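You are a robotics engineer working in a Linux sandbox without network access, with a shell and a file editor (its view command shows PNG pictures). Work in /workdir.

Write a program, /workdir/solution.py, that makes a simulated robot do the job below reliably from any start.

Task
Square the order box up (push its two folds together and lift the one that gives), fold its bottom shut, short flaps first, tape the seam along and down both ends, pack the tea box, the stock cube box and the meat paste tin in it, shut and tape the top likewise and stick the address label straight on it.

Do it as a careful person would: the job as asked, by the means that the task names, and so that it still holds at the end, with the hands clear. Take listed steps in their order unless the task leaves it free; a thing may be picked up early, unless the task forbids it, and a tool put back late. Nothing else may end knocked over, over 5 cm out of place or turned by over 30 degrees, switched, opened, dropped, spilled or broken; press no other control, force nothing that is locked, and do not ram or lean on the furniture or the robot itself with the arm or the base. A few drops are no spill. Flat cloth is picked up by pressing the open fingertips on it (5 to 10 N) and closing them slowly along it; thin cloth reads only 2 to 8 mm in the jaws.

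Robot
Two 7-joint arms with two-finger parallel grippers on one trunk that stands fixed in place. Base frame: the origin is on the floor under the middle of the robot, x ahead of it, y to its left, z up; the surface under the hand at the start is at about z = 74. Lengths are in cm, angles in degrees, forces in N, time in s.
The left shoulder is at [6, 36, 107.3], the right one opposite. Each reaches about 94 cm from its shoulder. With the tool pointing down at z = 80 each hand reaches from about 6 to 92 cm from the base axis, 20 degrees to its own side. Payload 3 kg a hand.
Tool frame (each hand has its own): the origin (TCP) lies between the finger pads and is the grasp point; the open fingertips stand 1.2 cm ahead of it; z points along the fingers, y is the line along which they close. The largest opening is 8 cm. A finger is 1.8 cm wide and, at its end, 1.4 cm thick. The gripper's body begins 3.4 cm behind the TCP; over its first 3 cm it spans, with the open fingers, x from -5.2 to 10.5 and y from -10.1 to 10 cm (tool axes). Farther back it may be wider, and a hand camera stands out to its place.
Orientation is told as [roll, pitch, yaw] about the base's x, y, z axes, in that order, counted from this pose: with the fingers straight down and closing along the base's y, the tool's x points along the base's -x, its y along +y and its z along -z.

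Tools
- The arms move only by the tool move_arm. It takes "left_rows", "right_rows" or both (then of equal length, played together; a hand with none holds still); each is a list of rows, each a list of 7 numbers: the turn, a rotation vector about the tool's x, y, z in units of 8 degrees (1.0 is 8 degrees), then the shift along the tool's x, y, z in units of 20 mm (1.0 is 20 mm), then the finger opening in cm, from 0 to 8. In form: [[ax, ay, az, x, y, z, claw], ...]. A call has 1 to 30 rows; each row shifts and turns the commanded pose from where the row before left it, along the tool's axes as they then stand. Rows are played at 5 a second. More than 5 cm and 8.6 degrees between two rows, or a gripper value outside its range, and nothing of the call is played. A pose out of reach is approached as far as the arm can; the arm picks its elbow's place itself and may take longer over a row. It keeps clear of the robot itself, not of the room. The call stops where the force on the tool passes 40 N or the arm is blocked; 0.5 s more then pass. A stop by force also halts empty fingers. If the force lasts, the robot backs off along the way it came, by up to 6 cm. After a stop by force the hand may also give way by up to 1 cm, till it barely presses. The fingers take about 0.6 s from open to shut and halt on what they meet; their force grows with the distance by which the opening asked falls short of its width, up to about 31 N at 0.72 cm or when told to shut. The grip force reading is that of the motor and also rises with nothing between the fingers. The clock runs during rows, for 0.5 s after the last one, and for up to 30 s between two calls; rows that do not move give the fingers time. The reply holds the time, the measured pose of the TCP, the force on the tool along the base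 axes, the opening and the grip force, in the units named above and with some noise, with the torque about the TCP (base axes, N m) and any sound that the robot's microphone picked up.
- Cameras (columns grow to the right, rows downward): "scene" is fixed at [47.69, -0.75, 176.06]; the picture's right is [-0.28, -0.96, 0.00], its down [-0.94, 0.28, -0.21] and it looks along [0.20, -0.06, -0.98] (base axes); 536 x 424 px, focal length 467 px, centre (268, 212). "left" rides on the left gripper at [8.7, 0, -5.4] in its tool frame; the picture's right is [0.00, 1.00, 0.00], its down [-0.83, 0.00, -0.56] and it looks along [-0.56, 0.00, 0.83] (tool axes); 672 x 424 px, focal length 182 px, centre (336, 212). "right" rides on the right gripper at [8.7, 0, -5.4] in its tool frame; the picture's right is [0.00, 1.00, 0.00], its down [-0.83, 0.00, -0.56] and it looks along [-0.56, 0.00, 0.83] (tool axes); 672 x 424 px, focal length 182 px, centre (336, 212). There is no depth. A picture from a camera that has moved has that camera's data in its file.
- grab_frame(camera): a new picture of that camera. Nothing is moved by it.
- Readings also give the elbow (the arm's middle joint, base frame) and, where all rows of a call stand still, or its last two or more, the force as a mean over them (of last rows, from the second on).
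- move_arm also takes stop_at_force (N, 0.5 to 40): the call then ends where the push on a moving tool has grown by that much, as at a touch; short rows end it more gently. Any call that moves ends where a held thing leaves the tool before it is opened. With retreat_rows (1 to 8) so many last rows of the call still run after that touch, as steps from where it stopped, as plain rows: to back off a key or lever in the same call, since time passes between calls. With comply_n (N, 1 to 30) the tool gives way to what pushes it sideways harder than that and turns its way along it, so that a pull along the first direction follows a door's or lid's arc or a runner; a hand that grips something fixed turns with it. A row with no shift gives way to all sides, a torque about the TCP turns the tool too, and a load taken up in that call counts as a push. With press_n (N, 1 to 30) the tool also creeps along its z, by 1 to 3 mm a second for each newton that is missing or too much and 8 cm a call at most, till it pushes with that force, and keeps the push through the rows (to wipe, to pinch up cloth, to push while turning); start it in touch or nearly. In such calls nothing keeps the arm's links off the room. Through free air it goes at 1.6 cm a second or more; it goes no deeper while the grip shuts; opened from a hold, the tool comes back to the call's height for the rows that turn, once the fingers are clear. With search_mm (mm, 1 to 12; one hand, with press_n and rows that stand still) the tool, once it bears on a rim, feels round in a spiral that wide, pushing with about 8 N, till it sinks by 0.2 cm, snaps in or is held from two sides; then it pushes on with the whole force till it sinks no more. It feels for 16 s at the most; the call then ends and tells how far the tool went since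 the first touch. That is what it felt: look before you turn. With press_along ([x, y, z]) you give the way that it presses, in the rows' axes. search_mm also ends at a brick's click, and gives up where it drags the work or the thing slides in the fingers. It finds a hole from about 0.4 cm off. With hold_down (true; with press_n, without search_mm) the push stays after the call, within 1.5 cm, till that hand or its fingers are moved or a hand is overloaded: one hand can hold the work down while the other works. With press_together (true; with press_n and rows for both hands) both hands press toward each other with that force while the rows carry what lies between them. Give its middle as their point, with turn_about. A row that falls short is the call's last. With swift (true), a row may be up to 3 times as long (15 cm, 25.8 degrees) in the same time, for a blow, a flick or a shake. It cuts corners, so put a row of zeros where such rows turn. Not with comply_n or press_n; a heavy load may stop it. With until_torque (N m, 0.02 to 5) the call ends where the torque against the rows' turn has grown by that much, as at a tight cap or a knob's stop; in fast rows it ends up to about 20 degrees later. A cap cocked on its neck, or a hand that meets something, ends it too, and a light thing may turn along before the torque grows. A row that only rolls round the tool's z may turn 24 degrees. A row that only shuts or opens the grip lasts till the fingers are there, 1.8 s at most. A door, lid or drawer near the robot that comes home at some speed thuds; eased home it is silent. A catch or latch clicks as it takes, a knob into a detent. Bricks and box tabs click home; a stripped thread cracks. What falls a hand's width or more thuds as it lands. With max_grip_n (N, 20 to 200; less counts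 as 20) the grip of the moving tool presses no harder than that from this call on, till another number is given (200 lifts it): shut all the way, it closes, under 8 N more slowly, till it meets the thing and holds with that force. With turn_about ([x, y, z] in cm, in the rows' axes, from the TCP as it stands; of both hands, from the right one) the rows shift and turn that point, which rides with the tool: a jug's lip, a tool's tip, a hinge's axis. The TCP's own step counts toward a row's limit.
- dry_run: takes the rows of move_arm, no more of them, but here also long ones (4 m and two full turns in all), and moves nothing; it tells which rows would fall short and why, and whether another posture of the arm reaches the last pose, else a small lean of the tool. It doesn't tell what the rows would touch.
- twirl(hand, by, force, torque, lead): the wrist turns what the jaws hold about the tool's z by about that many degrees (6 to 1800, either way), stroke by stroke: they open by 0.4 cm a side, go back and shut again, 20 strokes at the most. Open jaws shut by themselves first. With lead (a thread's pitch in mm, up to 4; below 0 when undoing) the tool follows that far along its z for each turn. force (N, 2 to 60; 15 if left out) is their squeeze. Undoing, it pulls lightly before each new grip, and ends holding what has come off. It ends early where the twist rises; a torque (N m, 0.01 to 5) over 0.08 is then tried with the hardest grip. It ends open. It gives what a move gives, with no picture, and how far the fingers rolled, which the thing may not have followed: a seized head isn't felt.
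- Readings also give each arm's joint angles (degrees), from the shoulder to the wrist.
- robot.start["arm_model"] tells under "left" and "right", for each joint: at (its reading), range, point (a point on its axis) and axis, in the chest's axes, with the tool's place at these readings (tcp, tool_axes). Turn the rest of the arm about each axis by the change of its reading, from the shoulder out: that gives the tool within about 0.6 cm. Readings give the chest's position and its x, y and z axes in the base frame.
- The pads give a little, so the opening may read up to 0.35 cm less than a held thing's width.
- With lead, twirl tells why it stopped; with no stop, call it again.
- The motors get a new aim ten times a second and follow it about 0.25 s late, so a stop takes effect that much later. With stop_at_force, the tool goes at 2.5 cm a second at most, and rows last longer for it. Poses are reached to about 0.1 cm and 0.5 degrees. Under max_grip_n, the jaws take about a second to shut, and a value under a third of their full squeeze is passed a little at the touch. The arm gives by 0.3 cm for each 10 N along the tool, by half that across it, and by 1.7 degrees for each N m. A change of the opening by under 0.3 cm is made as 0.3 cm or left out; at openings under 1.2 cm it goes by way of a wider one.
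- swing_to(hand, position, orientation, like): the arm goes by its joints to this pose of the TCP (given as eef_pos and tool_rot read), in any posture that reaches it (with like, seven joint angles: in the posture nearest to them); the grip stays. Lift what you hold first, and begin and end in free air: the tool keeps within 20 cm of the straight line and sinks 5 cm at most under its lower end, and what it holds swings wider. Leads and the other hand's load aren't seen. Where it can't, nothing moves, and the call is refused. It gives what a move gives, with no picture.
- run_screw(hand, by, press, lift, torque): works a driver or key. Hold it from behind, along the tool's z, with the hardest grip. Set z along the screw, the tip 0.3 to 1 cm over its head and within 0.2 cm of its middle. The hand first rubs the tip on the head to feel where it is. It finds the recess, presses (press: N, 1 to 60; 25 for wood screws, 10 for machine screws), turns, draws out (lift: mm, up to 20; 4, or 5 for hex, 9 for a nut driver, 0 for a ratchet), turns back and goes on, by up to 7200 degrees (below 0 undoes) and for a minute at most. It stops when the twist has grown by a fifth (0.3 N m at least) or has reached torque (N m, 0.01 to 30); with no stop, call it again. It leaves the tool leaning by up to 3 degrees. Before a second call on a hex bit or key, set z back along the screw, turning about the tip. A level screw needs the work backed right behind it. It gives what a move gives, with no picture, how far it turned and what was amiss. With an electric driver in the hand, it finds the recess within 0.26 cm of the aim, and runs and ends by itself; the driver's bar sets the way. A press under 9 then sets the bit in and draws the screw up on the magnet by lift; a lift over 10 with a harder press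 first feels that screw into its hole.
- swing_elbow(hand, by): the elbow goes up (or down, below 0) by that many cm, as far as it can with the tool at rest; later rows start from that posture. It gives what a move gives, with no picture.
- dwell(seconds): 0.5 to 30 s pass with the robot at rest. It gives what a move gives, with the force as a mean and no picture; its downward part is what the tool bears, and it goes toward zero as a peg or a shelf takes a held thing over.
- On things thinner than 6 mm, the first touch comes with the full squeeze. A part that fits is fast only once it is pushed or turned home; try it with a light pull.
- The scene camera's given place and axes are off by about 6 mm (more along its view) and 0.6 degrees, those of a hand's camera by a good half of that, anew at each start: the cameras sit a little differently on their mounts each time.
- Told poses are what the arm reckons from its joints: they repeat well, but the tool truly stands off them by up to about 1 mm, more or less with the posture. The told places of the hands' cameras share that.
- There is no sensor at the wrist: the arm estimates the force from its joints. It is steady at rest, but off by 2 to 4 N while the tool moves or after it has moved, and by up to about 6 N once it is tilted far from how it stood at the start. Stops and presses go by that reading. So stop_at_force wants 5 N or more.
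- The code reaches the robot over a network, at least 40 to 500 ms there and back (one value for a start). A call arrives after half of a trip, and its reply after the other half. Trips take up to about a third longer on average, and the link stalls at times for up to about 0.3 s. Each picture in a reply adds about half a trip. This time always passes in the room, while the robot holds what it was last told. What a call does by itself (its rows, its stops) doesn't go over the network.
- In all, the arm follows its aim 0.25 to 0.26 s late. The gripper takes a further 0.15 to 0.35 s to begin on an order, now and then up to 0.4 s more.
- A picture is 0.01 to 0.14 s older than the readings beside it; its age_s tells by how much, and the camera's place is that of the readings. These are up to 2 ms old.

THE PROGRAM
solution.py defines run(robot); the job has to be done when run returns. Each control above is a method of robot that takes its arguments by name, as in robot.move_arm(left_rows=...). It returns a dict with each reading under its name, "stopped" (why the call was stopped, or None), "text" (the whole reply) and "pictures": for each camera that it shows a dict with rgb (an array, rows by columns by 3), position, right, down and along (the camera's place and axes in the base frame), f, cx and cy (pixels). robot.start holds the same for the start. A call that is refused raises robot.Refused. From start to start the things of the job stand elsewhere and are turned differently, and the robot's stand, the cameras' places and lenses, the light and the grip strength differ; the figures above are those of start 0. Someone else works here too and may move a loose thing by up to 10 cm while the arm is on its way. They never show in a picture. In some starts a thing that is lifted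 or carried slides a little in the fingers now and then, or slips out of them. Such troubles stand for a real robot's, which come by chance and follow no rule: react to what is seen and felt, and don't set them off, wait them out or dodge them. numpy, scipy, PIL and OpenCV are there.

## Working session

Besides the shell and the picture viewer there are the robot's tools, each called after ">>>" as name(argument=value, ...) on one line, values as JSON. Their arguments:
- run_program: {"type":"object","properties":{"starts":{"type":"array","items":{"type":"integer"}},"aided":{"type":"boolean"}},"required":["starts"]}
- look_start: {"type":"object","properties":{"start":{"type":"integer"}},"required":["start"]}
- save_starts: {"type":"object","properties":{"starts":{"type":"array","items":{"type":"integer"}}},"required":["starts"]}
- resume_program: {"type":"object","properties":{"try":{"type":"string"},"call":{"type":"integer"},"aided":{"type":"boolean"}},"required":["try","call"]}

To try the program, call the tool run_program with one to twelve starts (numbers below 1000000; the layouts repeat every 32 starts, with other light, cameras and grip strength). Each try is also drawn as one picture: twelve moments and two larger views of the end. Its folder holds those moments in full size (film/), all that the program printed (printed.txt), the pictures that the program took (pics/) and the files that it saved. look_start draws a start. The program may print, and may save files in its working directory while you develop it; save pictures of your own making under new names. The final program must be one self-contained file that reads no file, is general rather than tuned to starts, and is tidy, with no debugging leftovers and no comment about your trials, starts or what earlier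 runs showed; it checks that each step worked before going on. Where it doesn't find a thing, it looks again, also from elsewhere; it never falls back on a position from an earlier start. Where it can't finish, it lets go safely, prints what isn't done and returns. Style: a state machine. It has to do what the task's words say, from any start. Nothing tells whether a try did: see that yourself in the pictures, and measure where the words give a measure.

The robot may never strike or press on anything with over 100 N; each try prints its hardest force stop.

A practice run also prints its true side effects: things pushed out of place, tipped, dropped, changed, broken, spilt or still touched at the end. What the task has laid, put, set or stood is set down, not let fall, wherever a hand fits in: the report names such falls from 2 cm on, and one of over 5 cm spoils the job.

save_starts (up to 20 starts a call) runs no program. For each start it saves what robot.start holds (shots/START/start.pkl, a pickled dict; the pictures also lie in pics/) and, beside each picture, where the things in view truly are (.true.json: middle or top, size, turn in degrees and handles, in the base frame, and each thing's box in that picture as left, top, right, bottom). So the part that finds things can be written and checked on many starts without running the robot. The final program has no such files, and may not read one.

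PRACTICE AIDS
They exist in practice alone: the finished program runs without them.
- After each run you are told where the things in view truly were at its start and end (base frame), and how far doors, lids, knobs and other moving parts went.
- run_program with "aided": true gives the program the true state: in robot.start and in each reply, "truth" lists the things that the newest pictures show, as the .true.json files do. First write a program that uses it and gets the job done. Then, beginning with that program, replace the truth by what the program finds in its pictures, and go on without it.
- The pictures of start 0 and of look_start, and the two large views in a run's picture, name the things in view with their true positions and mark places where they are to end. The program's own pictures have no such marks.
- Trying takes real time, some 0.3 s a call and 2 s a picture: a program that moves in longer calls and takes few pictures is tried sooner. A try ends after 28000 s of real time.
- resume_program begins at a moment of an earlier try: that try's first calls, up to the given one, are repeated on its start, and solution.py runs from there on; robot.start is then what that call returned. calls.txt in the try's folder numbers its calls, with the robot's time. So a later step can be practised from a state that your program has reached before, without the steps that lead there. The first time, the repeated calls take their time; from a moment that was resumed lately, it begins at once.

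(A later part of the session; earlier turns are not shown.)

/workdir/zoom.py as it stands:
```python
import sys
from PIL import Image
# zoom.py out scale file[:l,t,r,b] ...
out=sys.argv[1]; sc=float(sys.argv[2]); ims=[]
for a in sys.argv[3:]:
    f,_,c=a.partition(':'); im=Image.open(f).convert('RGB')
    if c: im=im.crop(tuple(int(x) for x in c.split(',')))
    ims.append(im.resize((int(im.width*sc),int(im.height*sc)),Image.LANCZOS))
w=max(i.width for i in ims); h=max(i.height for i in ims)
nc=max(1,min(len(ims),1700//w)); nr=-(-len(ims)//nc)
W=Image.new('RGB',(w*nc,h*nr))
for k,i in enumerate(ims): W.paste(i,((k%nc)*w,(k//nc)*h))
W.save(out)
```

>>> run_program(starts=[0,15,29], aided=true)

```text
start 0: the program ran to its end; ended at 16 s after 21 calls; force stops 0; side effects: none; picture: runs/060_start0/film.png
truly, at the start (base frame, cm): order box middle [66.7, -2.1, 74.2], turned -97.0 degrees; tea box middle [49.4, 14.7, 76.0], turned -91.0 degrees; order box inside top [62.3, -1.6, 82.8], turned -97.0 degrees; stock cube box middle [72.5, -39.1, 75.4], turned 44.0 degrees; meat paste tin middle [61.5, -39.3, 75.9], turned 168.0 degrees; address label middle [55.6, 28.2, 81.5], turned -74.0 degrees; label feeder middle [58.1, 28.9, 77.7], turned -74.0 degrees; order box left bottom flap middle [58.2, 2.5, 74.9], turned to 0.0 degrees (shut 90.0, open 0.0); order box back bottom flap middle [55.2, -17.8, 75.2], turned to 0.0 degrees (shut 90.0, open 0.0); order box back wall middle [64.5, -19.0, 75.2], turned to 178.0 degrees (shut 90.0, open 0.0); order box left wall middle [67.1, 1.3, 74.9], turned to 2.0 degrees (shut 90.0, open 0.0); order box front bottom flap middle [57.4, -0.9, 74.2], turned to 0.0 degrees (shut 90.0, open 0.0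); order box back top flap middle [73.8, -20.2, 75.2], turned to 0.0 degrees (shut 90.0, open 0.0); order box left top flap middle [76.0, 0.2, 74.9], turned to 0.0 degrees (shut 90.0, open 0.0); order box front top flap middle [76.0, -3.4, 74.2], turned to 0.0 degrees (shut 90.0, open 0.0)
truly, at the end (base frame, cm): tea box middle [49.4, 14.7, 76.0], turned -91.0 degrees; order box inside top [62.3, -1.6, 82.8], turned -97.0 degrees; stock cube box middle [72.5, -39.1, 75.4], turned 44.0 degrees; meat paste tin middle [61.5, -39.3, 75.9], turned 168.0 degrees; address label middle [55.6, 28.2, 81.5], turned -74.0 degrees; label feeder middle [58.1, 28.9, 77.7], turned -74.0 degrees; order box back bottom flap middle [55.2, -17.8, 75.2], turned to 0.0 degrees (shut 90.0, open 0.0); order box back wall middle [64.5, -19.0, 75.2], turned to 178.0 degrees (shut 90.0, open 0.0); order box left bottom flap middle [58.2, 2.5, 74.9], turned to 0.0 degrees (shut 90.0, open 0.0); order box front bottom flap middle [57.4, -0.9, 74.2], turned to 0.0 degrees (shut 90.0, open 0.0); order box back top flap middle [73.8, -20.2, 75.2], turned to 0.0 degrees (shut 90.0, open 0.0); order box left wall middle [67.1, 1.3, 74.9], turned to 2.0 degrees (shut 90.0, open 0.0)
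truly, parts that move: order box left bottom flap turns from 90 (shut) to 0 (open) degrees: 0 at the start, 0 to 0 on the way, 0 at the end; order box back bottom flap turns from 90 (shut) to 0 (open) degrees: 0 at the start, 0 to 0 on the way, 0 at the end; order box back wall turns from 90 (shut) to 0 (open) degrees: 178 at the start, 178 to 178 on the way, 178 at the end; order box left wall turns from 90 (shut) to 0 (open) degrees: 2 at the start, 2 to 2 on the way, 2 at the end; order box front bottom flap turns from 90 (shut) to 0 (open) degrees: 0 at the start, 0 to 0 on the way, 0 at the end; order box back top flap turns from 90 (shut) to 0 (open) degrees: 0 at the start, 0 to 0 on the way, 0 at the end; order box left top flap turns from 90 (shut) to 0 (open) degrees: 0 at the start, 0 to 0 on the way, 0 at the end; order box front top flap turns from 90 (shut) to 0 (open) degrees: 0 at the start, 0 to 0 on the way, 0 at the end

start 15: the program ran to its end; ended at 17 s after 21 calls; force stops 0; side effects: none; picture: runs/060_start15/film.png
truly, at the start (base frame, cm): order box middle [73.5, 4.5, 74.2], turned -90.0 degrees; tea box middle [89.2, 20.9, 76.0], turned -167.0 degrees; order box inside top [69.0, 4.5, 82.8], turned -90.0 degrees; stock cube box middle [84.7, -28.7, 75.4], turned -149.0 degrees; meat paste tin middle [73.6, -31.4, 75.9], turned -178.0 degrees; address label middle [79.5, 33.0, 81.5], turned -90.0 degrees; order box back bottom flap middle [64.1, -12.5, 75.2], turned to 0.0 degrees (shut 90.0, open 0.0); order box left bottom flap middle [64.5, 8.0, 74.9], turned to 0.0 degrees (shut 90.0, open 0.0); order box front bottom flap middle [64.1, 4.5, 74.2], turned to 0.0 degrees (shut 90.0, open 0.0);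 order box back wall middle [73.5, -12.5, 75.2], turned to 178.0 degrees (shut 90.0, open 0.0); order box left wall middle [73.5, 8.0, 74.9], turned to 2.0 degrees (shut 90.0, open 0.0); label feeder middle [82.1, 33.0, 77.7], turned -90.0 degrees; red tape gun middle [76.9, -45.1, 76.9], turned 10.0 degrees
truly, at the end (base frame, cm): order box middle [73.5, 4.5, 74.2], turned -90.0 degrees; tea box middle [89.2, 20.9, 76.0], turned -167.0 degrees; order box inside top [69.0, 4.5, 82.8], turned -90.0 degrees; stock cube box middle [84.7, -28.7, 75.4], turned -149.0 degrees; meat paste tin middle [73.6, -31.4, 75.9], turned -178.0 degrees; address label middle [79.5, 33.0, 81.5], turned -90.0 degrees; order box left bottom flap middle [64.5, 8.0, 74.9], turned to 0.0 degrees (shut 90.0, open 0.0); order box back bottom flap middle [64.1, -12.5, 75.2], turned to 0.0 degrees (shut 90.0, open 0.0); order box front bottom flap middle [64.1, 4.5, 74.2], turned to 0.0 degrees (shut 90.0, open 0.0); order box left wall middle [73.5, 8.0, 74.9], turned to 2.0 degrees (shut 90.0, open 0.0)
truly, parts that move: order box back bottom flap turns from 90 (shut) to 0 (open) degrees: 0 at the start, 0 to 0 on the way, 0 at the end; order box left bottom flap turns from 90 (shut) to 0 (open) degrees: 0 at the start, 0 to 0 on the way, 0 at the end; order box front bottom flap turns from 90 (shut) to 0 (open) degrees: 0 at the start, 0 to 0 on the way, 0 at the end; order box back wall turns from 90 (shut) to 0 (open) degrees: 178 at the start, 178 to 178 on the way, 178 at the end; order box left wall turns from 90 (shut) to 0 (open) degrees: 2 at the start, 2 to 2 on the way, 2 at the end; order box right bottom flap turns from 90 (shut) to 0 (open) degrees: -0 at the start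, -0 to -0 on the way, -0 at the end; order box left top flap turns from 90 (shut) to 0 (open) degrees: 0 at the start, 0 to 0 on the way, 0 at the end; order box back top flap turns from 90 (shut) to 0 (open) degrees: 0 at the start, 0 to 0 on the way, 0 at the end

start 29: the program ran to its end; ended at 25 s after 21 calls; force stops 0; side effects: none; picture: runs/060_start29/film.png
truly, at the start (base frame, cm): order box middle [71.6, -2.2, 74.2], turned -90.0 degrees; tea box middle [58.2, 22.6, 76.0], turned 95.0 degrees; order box inside top [67.2, -2.1, 82.8], turned -90.0 degrees; stock cube box middle [73.7, -35.8, 75.4], turned -1.0 degrees; meat paste tin middle [65.4, -34.1, 75.9], turned 1.0 degrees; address label middle [68.3, 19.9, 81.5], turned -73.0 degrees; order box back bottom flap middle [62.1, -19.1, 75.2], turned to 0.0 degrees (shut 90.0, open 0.0); order box back wall middle [71.5, -19.1, 75.2], turned to 178.0 degrees (shut 90.0, open 0.0); label feeder middle [70.8, 20.6, 77.7], turned -73.0 degrees; order box back top flap middle [80.9, -19.2, 75.2], turned to 0.0 degrees (shut 90.0, open 0.0); order box front bottom flap middle [62.2, -2.1, 74.2], turned to 0.0 degrees (shut 90.0, open 0.0); order box left bottom flap middle [62.6, 1.4, 74.9], turned to 0.0 degrees (shut 90.0, open 0.0); order box left wall middle [71.6, 1.4, 74.9], turned to 2.0 degrees (shut 90.0, open 0.0); red tape gun middle [77.9, -53.4, 76.9], turned 9.0 degrees
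truly, at the end (base frame, cm): order box middle [71.6, -2.2, 74.2], turned -90.0 degrees; tea box middle [58.2, 22.6, 76.0], turned 95.0 degrees; order box inside top [67.2, -2.1, 82.8], turned -90.0 degrees; stock cube box middle [73.7, -35.8, 75.4], turned -1.0 degrees; meat paste tin middle [65.4, -34.1, 75.9], turned 1.0 degrees; address label middle [68.3, 19.9, 81.5], turned -73.0 degrees; order box back bottom flap middle [62.1, -19.1, 75.2], turned to 0.0 degrees (shut 90.0, open 0.0); label feeder middle [70.8, 20.6, 77.7], turned -73.0 degrees; order box back wall middle [71.5, -19.1, 75.2], turned to 178.0 degrees (shut 90.0, open 0.0); order box left bottom flap middle [62.6, 1.4, 74.9], turned to 0.0 degrees (shut 90.0, open 0.0); order box front bottom flap middle [62.2, -2.1, 74.2], turned to 0.0 degrees (shut 90.0, open 0.0)
truly, parts that move: order box back bottom flap turns from 90 (shut) to 0 (open) degrees: 0 at the start, 0 to 0 on the way, 0 at the end; order box back wall turns from 90 (shut) to 0 (open) degrees: 178 at the start, 178 to 178 on the way, 178 at the end; order box back top flap turns from 90 (shut) to 0 (open) degrees: 0 at the start, 0 to 0 on the way, 0 at the end; order box front bottom flap turns from 90 (shut) to 0 (open) degrees: 0 at the start, 0 to 0 on the way, 0 at the end; order box left bottom flap turns from 90 (shut) to 0 (open) degrees: 0 at the start, 0 to 0 on the way, 0 at the end; order box left wall turns from 90 (shut) to 0 (open) degrees: 2 at the start, 2 to 2 on the way, 2 at the end; order box right bottom flap turns from 90 (shut) to 0 (open) degrees: -0 at the start, -0 to -0 on the way, -0 at the end; order box left top flap turns from 90 (shut) to 0 (open) degrees: 0 at the start, 0 to 0 on the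 way, 0 at the end
```

```bash
cd /workdir; cat runs/060*/log.txt | cut -c1-200; python zoom.py v/a.png 0.62 $(ls runs/061*/pics/*.png | head -12)
```

```text
1 t1 l[52.9,18.0,39.0] F[1,1,0] w8.01[0.1,-20.1,0.2] q[11,-20,11,136,-6,44,26] r[53.0,-26.0,39.0] F[0,0,1] w8.01[0.1,-19.8,-0.2] q[5,-24,8,140,-2,44,14]  
4 t3 l[47.0,20.0,28.0] F[1,0,-1] w8.01[0.0,-45.0,-0.1] q[-23,-31,43,167,-29,-8,54] r[47.1,-28.1,28.0] F[2,-1,1] w8.01[-0.1,-45.3,0.4] q[-15,-28,27,174,-11,-14,25]  
7 t6 l[58.1,25.9,30.0] F[0,-1,0] w8.01[-0.1,-24.8,-45.2] q[69,-16,-60,140,2,28,-39] r[57.9,-34.0,30.0] F[0,1,1] w8.01[0.0,-24.9,45.0] q[66,-23,-67,140,-6,32,-42]  
10 t8 l[66.0,28.0,30.1] F[0,0,0] w8.01[-0.1,-15.1,-85.2] q[122,-25,-111,111,-10,56,-72] r[66.0,-36.0,30.0] F[-1,0,2] w8.01[0.4,-15.0,84.9] q[111,-30,-107,110,-16,60,-76]  
13 t10 l[66.1,22.0,28.0] F[0,-1,-1] w8.01[0.2,4.7,-29.3] q[146,-27,-125,102,-25,69,0] r[66.1,-30.1,27.9] F[2,-1,1] w8.01[-0.2,5.0,29.7] q[138,-23,-126,105,-22,67,-9]  
16 t13 l[62.0,20.0,31.9] F[0,1,-1] w8.01[-0.1,-9.8,24.8] q[139,-6,-121,118,-15,52,51] r[62.0,-28.0,32.0] F[1,-1,0] w8.01[0.2,-10.1,-25.1] q[131,1,-122,123,-6,49,38]  
19 t15 l[53.0,18.1,39.1] F[1,-1,0] w8.01[0.0,-20.0,-0.2] q[147,31,-129,135,24,48,3] r[53.0,-26.0,39.0] F[2,-1,1] w8.01[0.0,-19.9,0.2] q[142,35,-134,139,29,49,-9]  
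END lw2 ([66.7, -2.1, 74.2], -97.0, 0)
1 t1 l[53.1,18.0,39.0] F[1,0,0] w8.00[0.0,-19.8,-0.2] q[6,-20,15,136,-3,45,23] r[53.0,-26.0,39.0] F[0,1,1] w8.00[0.0,-19.9,-0.1] q[6,-24,7,140,-2,44,14]  
4 t4 l[47.0,20.0,28.0] F[0,0,3] w8.00[-0.2,-45.1,0.3] q[-22,-31,45,168,-22,-8,49] r[47.0,-28.0,28.0] F[0,-1,0] w8.00[0.2,-45.3,-0.1] q[-16,-28,27,174,-11,-13,26]  
7 t6 l[58.0,25.9,30.0] F[0,1,0] w8.00[0.2,-24.8,-45.0] q[64,-14,-54,140,6,28,-42] r[58.0,-34.0,30.0] F[0,1,2] w8.00[0.2,-25.0,45.2] q[67,-23,-68,140,-6,32,-43]  
10 t9 l[66.0,28.1,30.0] F[-1,0,1] w8.00[0.0,-15.1,-85.1] q[60,21,-63,109,37,65,-103] r[66.0,-36.0,30.0] F[0,0,0] w8.00[0.4,-14.8,84.7] q[111,-30,-106,110,-16,60,-75]  
13 t12 l[65.9,21.9,28.0] F[-1,1,0] w8.00[0.4,4.9,-30.0] q[72,39,-72,101,36,74,-39] r[66.0,-29.9,28.0] F[-1,0,0] w8.00[-0.2,5.0,29.8] q[137,-24,-124,105,-23,67,-8]  
16 t15 l[62.1,20.1,32.1] F[1,0,1] w8.00[-0.2,-9.5,25.4] q[96,45,-93,115,46,65,12] r[62.1,-28.1,32.0] F[1,2,-1] w8.00[0.3,-10.3,-25.1] q[132,0,-122,123,-7,49,38]  
19 t17 l[53.0,18.0,38.9] F[1,0,0] w8.00[0.0,-20.1,-0.6] q[129,48,-118,133,46,58,-12] r[53.0,-26.1,39.0] F[0,0,1] w8.00[0.3,-19.8,0.3] q[142,35,-134,139,30,49,-10]  
END lw2 ([73.5, 4.5, 74.2], -90.0, 0)
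1 t1 l[53.0,18.0,39.0] F[3,1,-1] w8.00[0.0,-19.9,0.0] q[9,-20,12,136,-4,45,24] r[53.0,-26.0,39.0] F[1,0,0] w8.00[0.1,-19.9,-0.1] q[6,-24,7,141,-2,44,14]  
4 t5 l[46.9,20.0,28.0] F[4,1,1] w8.00[0.2,-45.0,-0.2] q[-23,-31,44,168,-27,-8,53] r[47.1,-28.1,28.0] F[3,1,1] w8.00[-0.2,-45.2,0.1] q[-16,-28,28,174,-12,-13,26]  
7 t9 l[58.0,26.0,30.0] F[1,1,0] w8.00[-0.2,-25.2,-45.2] q[67,-16,-58,140,4,28,-41] r[58.0,-34.0,30.0] F[-1,0,1] w8.00[0.2,-25.0,45.1] q[65,-22,-66,140,-3,32,-44]  
10 t12 l[66.0,28.1,30.0] F[1,0,1] w8.00[0.2,-15.0,-84.8] q[122,-24,-112,112,-9,56,-72] r[66.0,-36.0,30.0] F[-1,-1,2] w8.00[0.1,-15.0,85.0] q[112,-28,-108,110,-13,59,-77]  
13 t16 l[66.0,22.0,28.0] F[1,1,0] w8.00[0.1,5.2,-29.8] q[147,-27,-126,101,-24,70,-1] r[66.0,-30.0,28.0] F[1,0,-1] w8.00[-0.3,4.9,29.8] q[139,-23,-127,106,-22,67,-10]  
16 t20 l[62.0,20.0,31.9] F[1,2,0] w8.00[0.0,-10.1,25.3] q[139,-6,-120,119,-15,52,52] r[62.0,-28.0,32.0] F[0,-1,0] w8.00[-0.1,-9.7,-25.1] q[132,0,-123,123,-7,50,39]  
19 t24 l[53.0,18.0,39.1] F[3,3,1] w8.00[-0.1,-20.1,-0.5] q[146,32,-129,135,25,48,2] r[53.0,-26.1,39.0] F[1,1,1] w8.00[0.3,-20.2,0.0] q[143,35,-134,140,30,49,-10]  
END lw2 ([71.6, -2.2, 74.2], -90.0, 0)ls: cannot access 'runs/061*/pics/*.png': No such file or directory
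Traceback (most recent call last):
  File "/workdir/zoom.py", line 9, in <module>
    w=max(i.width for i in ims); h=max(i.height for i in ims)
ValueError: max() iterable argument is empty
```

View /workdir/v/a.png

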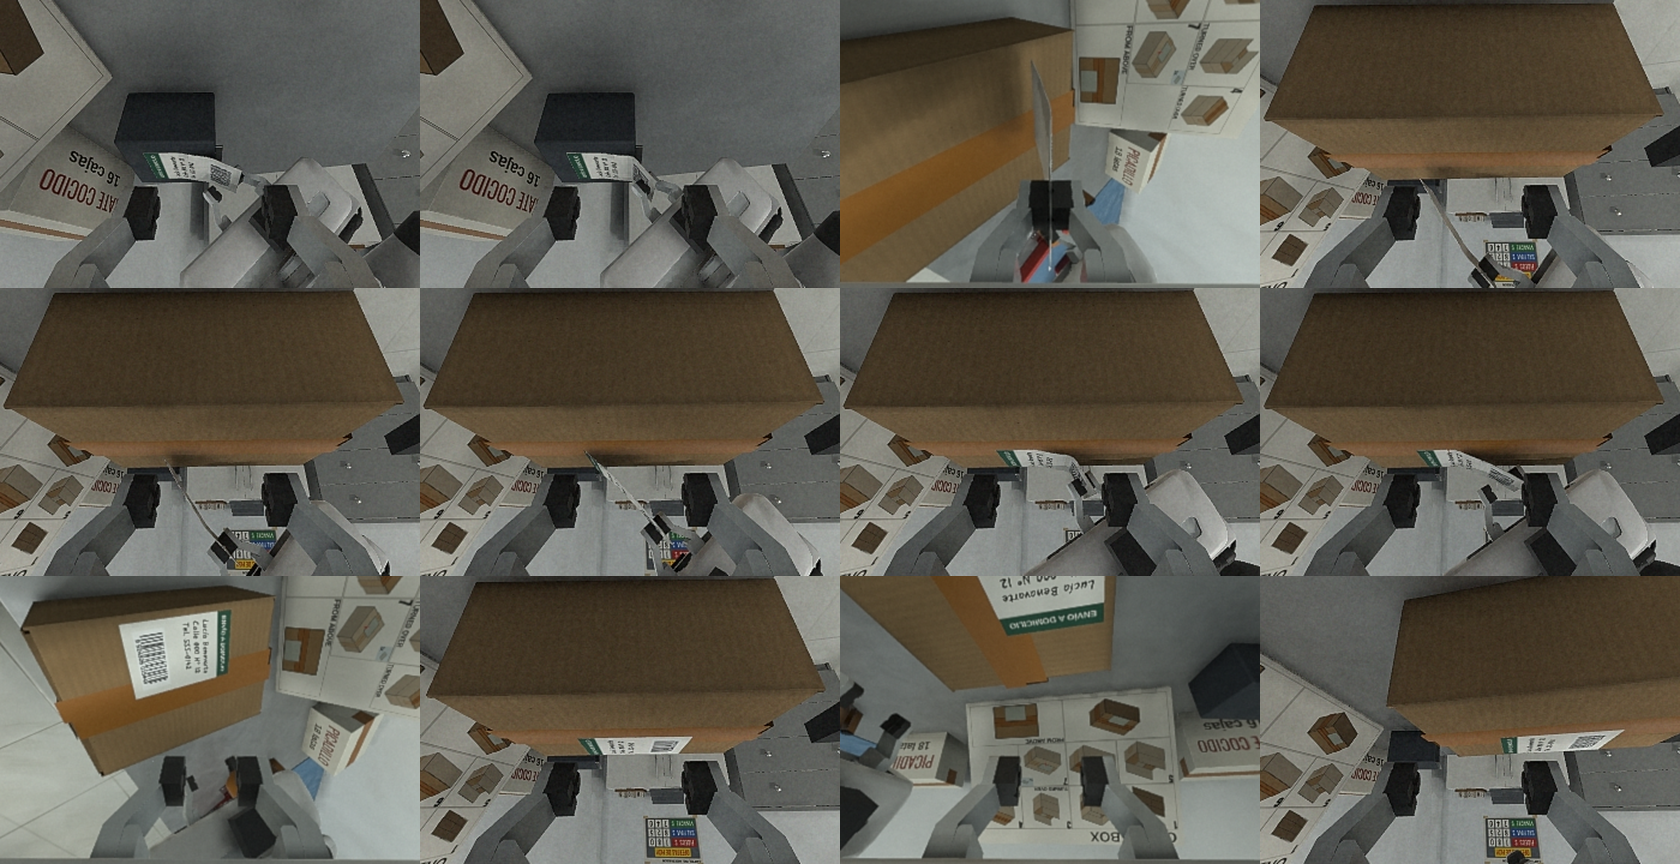

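```bash
cd /workdir; cat src/a_base.py; cat src/b_stub.py
```

```text
"""Erect, fill, tape and label the order box with two arms.

The job is a state machine (class Job). Each state looks with the hand cameras,
acts, checks the result and names the next state.

A pose is a pair (position, axes): the TCP in the base frame and a matrix whose
columns are the tool's x, y and z. Lengths are in cm, angles in degrees.
"""
from dataclasses import astuple, dataclass, replace
from itertools import product

import cv2
import numpy as np
from scipy.optimize import least_squares
from scipy.spatial.transform import Rotation

X, Y, Z = np.eye(3)
TABLE = 74.0
SIDE = {'left': 1, 'right': -1}
SHOULDER = {hand: np.array([6.0, 36.0 * side, 107.3]) for hand, side in SIDE.items()}
TOOL_DOWN = np.diag([-1.0, 1.0, -1.0])

# The order box.
LENGTH, WIDTH, WALL, FLAP, BOARD = 24.0, 17.0, 10.1, 8.5, 0.35
HALF_LENGTH, HALF_WIDTH = LENGTH / 2 + BOARD, WIDTH / 2 + BOARD
TUBE = WALL + 2 * FLAP

# The tape gun: its roller in the tool frame of the hand that holds it.
ROLLER, ROLLER_RADIUS = np.array([-17.25, -3.3, 0.0]), 1.25
HANDLE_WIDTH = 2.2


class Setback(Exception):
    """A step has not worked."""


def check(condition, trouble):
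    if not condition:
        raise Setback(trouble)


# ---------------------------------------------------------------- geometry

def sind(angle):
    return np.sin(np.radians(angle))


def cosd(angle):
    return np.cos(np.radians(angle))


def unit(vector):
    return np.asarray(vector, float) / np.linalg.norm(vector)


def heading(angle):
    return np.array([cosd(angle), sind(angle), 0.0])


def bearing(vector):
    return np.degrees(np.arctan2(vector[1], vector[0]))


def wrap(angle, period=360):
    return (angle + period / 2) % period - period / 2


def rot(axis, angle):
    return Rotation.from_rotvec(unit(axis) * np.radians(angle)).as_matrix()


def axes(z, x):
    """Tool axes with the fingers along z and the camera's side toward x."""
    z = unit(z)
    x = unit(x - z * (x @ z))
    return np.column_stack([x, np.cross(z, x), z])


def placing(tool_point, point, tool_axes):
    """The pose that brings a point of the tool to a point of the room."""
    return point - tool_axes @ np.asarray(tool_point, float), tool_axes


def shifted(pose, shift):
    return pose[0] + shift, pose[1]


def turn_between(start, end):
    return Rotation.from_matrix(start.T @ end).as_rotvec()


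@dataclass
class Spot:
    """A place on the table with a direction."""
    x: float
    y: float
    yaw: float

    @property
    def centre(self):
        return np.array([self.x, self.y, TABLE])

    @property
    def along(self):
        return heading(self.yaw)

    @property
    def across(self):
        return heading(self.yaw + 90)

    def point(self, along=0.0, across=0.0, up=0.0):
        return self.centre + along * self.along + across * self.across + up * Z

    def moved(self, along=0.0, across=0.0):
        return Spot(*self.point(along, across)[:2], self.yaw)

    def toward(self, other, share):
        return Spot(*(mine + share * (theirs - mine) for mine, theirs in zip(astuple(self), astuple(other))))

    def distance(self, other):
        return np.hypot(self.x - other.x, self.y - other.y)


# ------------------------------------------------------------------ motion

class Arms:
    """Turns paths of poses into rows and keeps the latest readings."""

    def __init__(self, robot):
        self.robot = robot
        self.reading = robot.start
        self.claw = {hand: 8.0 for hand in SIDE}
        self.aim = {hand: self.pose(hand) for hand in SIDE}
        self.heard = ''

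    def pose(self, hand):
        turn = Rotation.from_euler('xyz', self.reading[hand + '_tool_rot'], degrees=True)
        return np.array(self.reading[hand + '_eef_pos'], float), turn.as_matrix() @ TOOL_DOWN

    def point(self, hand, tool_point):
        position, tool_axes = self.pose(hand)
        return position + tool_axes @ tool_point

    def force(self, hand):
        return np.array(self.reading[hand + '_wrist_force'], float)

    def squeeze(self, leftward):
        """How hard the two hands push toward each other."""
        return (self.force('left') - self.force('right')) @ leftward / 2

    def width(self, hand):
        return self.reading[hand + '_width']

    def sync(self, *hands):
        for hand in hands:
            self.aim[hand] = self.pose(hand)

    def rows(self, hand, poses):
        rows, (position, tool_axes) = [], self.aim[hand]
        for next_position, next_axes in poses:
            turn = np.degrees(turn_between(tool_axes, next_axes)) / 8
            shift = tool_axes.T @ (next_position - position) / 2
            rows.append([*turn.tolist(), *shift.tolist(), float(self.claw[hand])])
            position, tool_axes = next_position, next_axes
        return rows

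    def subdivide(self, path, step, turn, pivot):
        """One pose a row for each hand. The tool's point pivot goes in straight lines."""
        fine = {hand: [] for hand in path[0]}
        last = self.aim
        for poses in path:
            starts = {hand: last[hand][0] + last[hand][1] @ pivot for hand in fine}
            shifts = {hand: poses[hand][0] + poses[hand][1] @ pivot - starts[hand] for hand in fine}
            turns = {hand: turn_between(last[hand][1], poses[hand][1]) for hand in fine}
            count = int(np.ceil(max(max(np.linalg.norm(shifts[hand]) / step,
                                        np.degrees(np.linalg.norm(turns[hand])) / turn, 0.5)
                                    for hand in fine) - 1e-6))
            for hand, k in product(fine, np.arange(1, count + 1) / count):
                tool_axes = last[hand][1] @ Rotation.from_rotvec(k * turns[hand]).as_matrix()
                fine[hand].append(placing(pivot, starts[hand] + k * shifts[hand], tool_axes))
            last = poses
        return fine

    def move(self, path, step=4.5, turn=8.0, claw=None, pivot=np.zeros(3), **options):
        """Play a list of {hand: pose}, at most step cm and turn degrees a row. False if stopped."""
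        fine = self.subdivide(path, step, turn, pivot)
        if claw is not None:
            self.claw.update(dict.fromkeys(fine, claw))
        self.heard = ''
        for first in range(0, len(next(iter(fine.values()))), 30):
            part = {hand: poses[first:first + 30] for hand, poses in fine.items()}
            rows = {hand + '_rows': self.rows(hand, poses) for hand, poses in part.items()}
            self.reading = self.robot.move_arm(**rows, **options)
            self.heard += ' '.join(line for line in self.reading['text'].splitlines() if line.startswith('heard'))
            self.aim = {**self.aim, **{hand: poses[-1] for hand, poses in part.items()}}
            short = any(np.linalg.norm(self.pose(hand)[0] - self.aim[hand][0]) > 2.0 for hand in part)
            if self.reading['stopped'] or short:
                self.sync(*part)
                return False
        return True

    def go(self, hand, *poses, **options):
        return self.move([{hand: pose} for pose in poses], **options)

    def shift(self, shifts, **options):
        return self.move([{hand: shifted(self.aim[hand], by) for hand, by in shifts.items()}], **options)

    def travel(self, path, **options):
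        """A move through free air, which has to arrive."""
        self.sync(*path[0])
        check(self.move(path, **options), 'an arm did not reach its place')
        if any(self.lags(hand) for hand in path[0]):
            self.sync(*path[0])
            self.move(path[-1:])

    def lags(self, hand):
        (position, tool_axes), aim = self.pose(hand), self.aim[hand]
        return np.linalg.norm(position - aim[0]) > 0.25 or np.linalg.norm(turn_between(tool_axes, aim[1])) > 0.015

    def grip(self, hand, opening, **options):
        self.go(hand, self.aim[hand], self.aim[hand], claw=opening, **options)
        return self.width(hand)

    def reaches(self, hand, *poses):
        return 'every row is in reach' in self.robot.dry_run(**{hand + '_rows': self.rows(hand, poses)})['text']

    def bear_down(self, hand, force, unloaded):
        """From a touch, press down until the hand bears that force more than unloaded."""
        for _ in range(4):
            missing = force - (self.force(hand) - unloaded)[2]
            if missing < 2:
                return
            self.shift({hand: -min(missing / 35, 0.4) * Z})

SIZE = {'tea box': (10.0, 5.5, 4.0), 'stock cube box': (7.5, 4.8, 2.8), 'meat paste tin': (5.4, 5.4, 3.8),
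        'label feeder': (12.0, 12.0, 7.6), 'tape gun': (37.0, 17.0, 5.8)}
class Eyes:
    def __init__(self, robot): self.robot = robot
```

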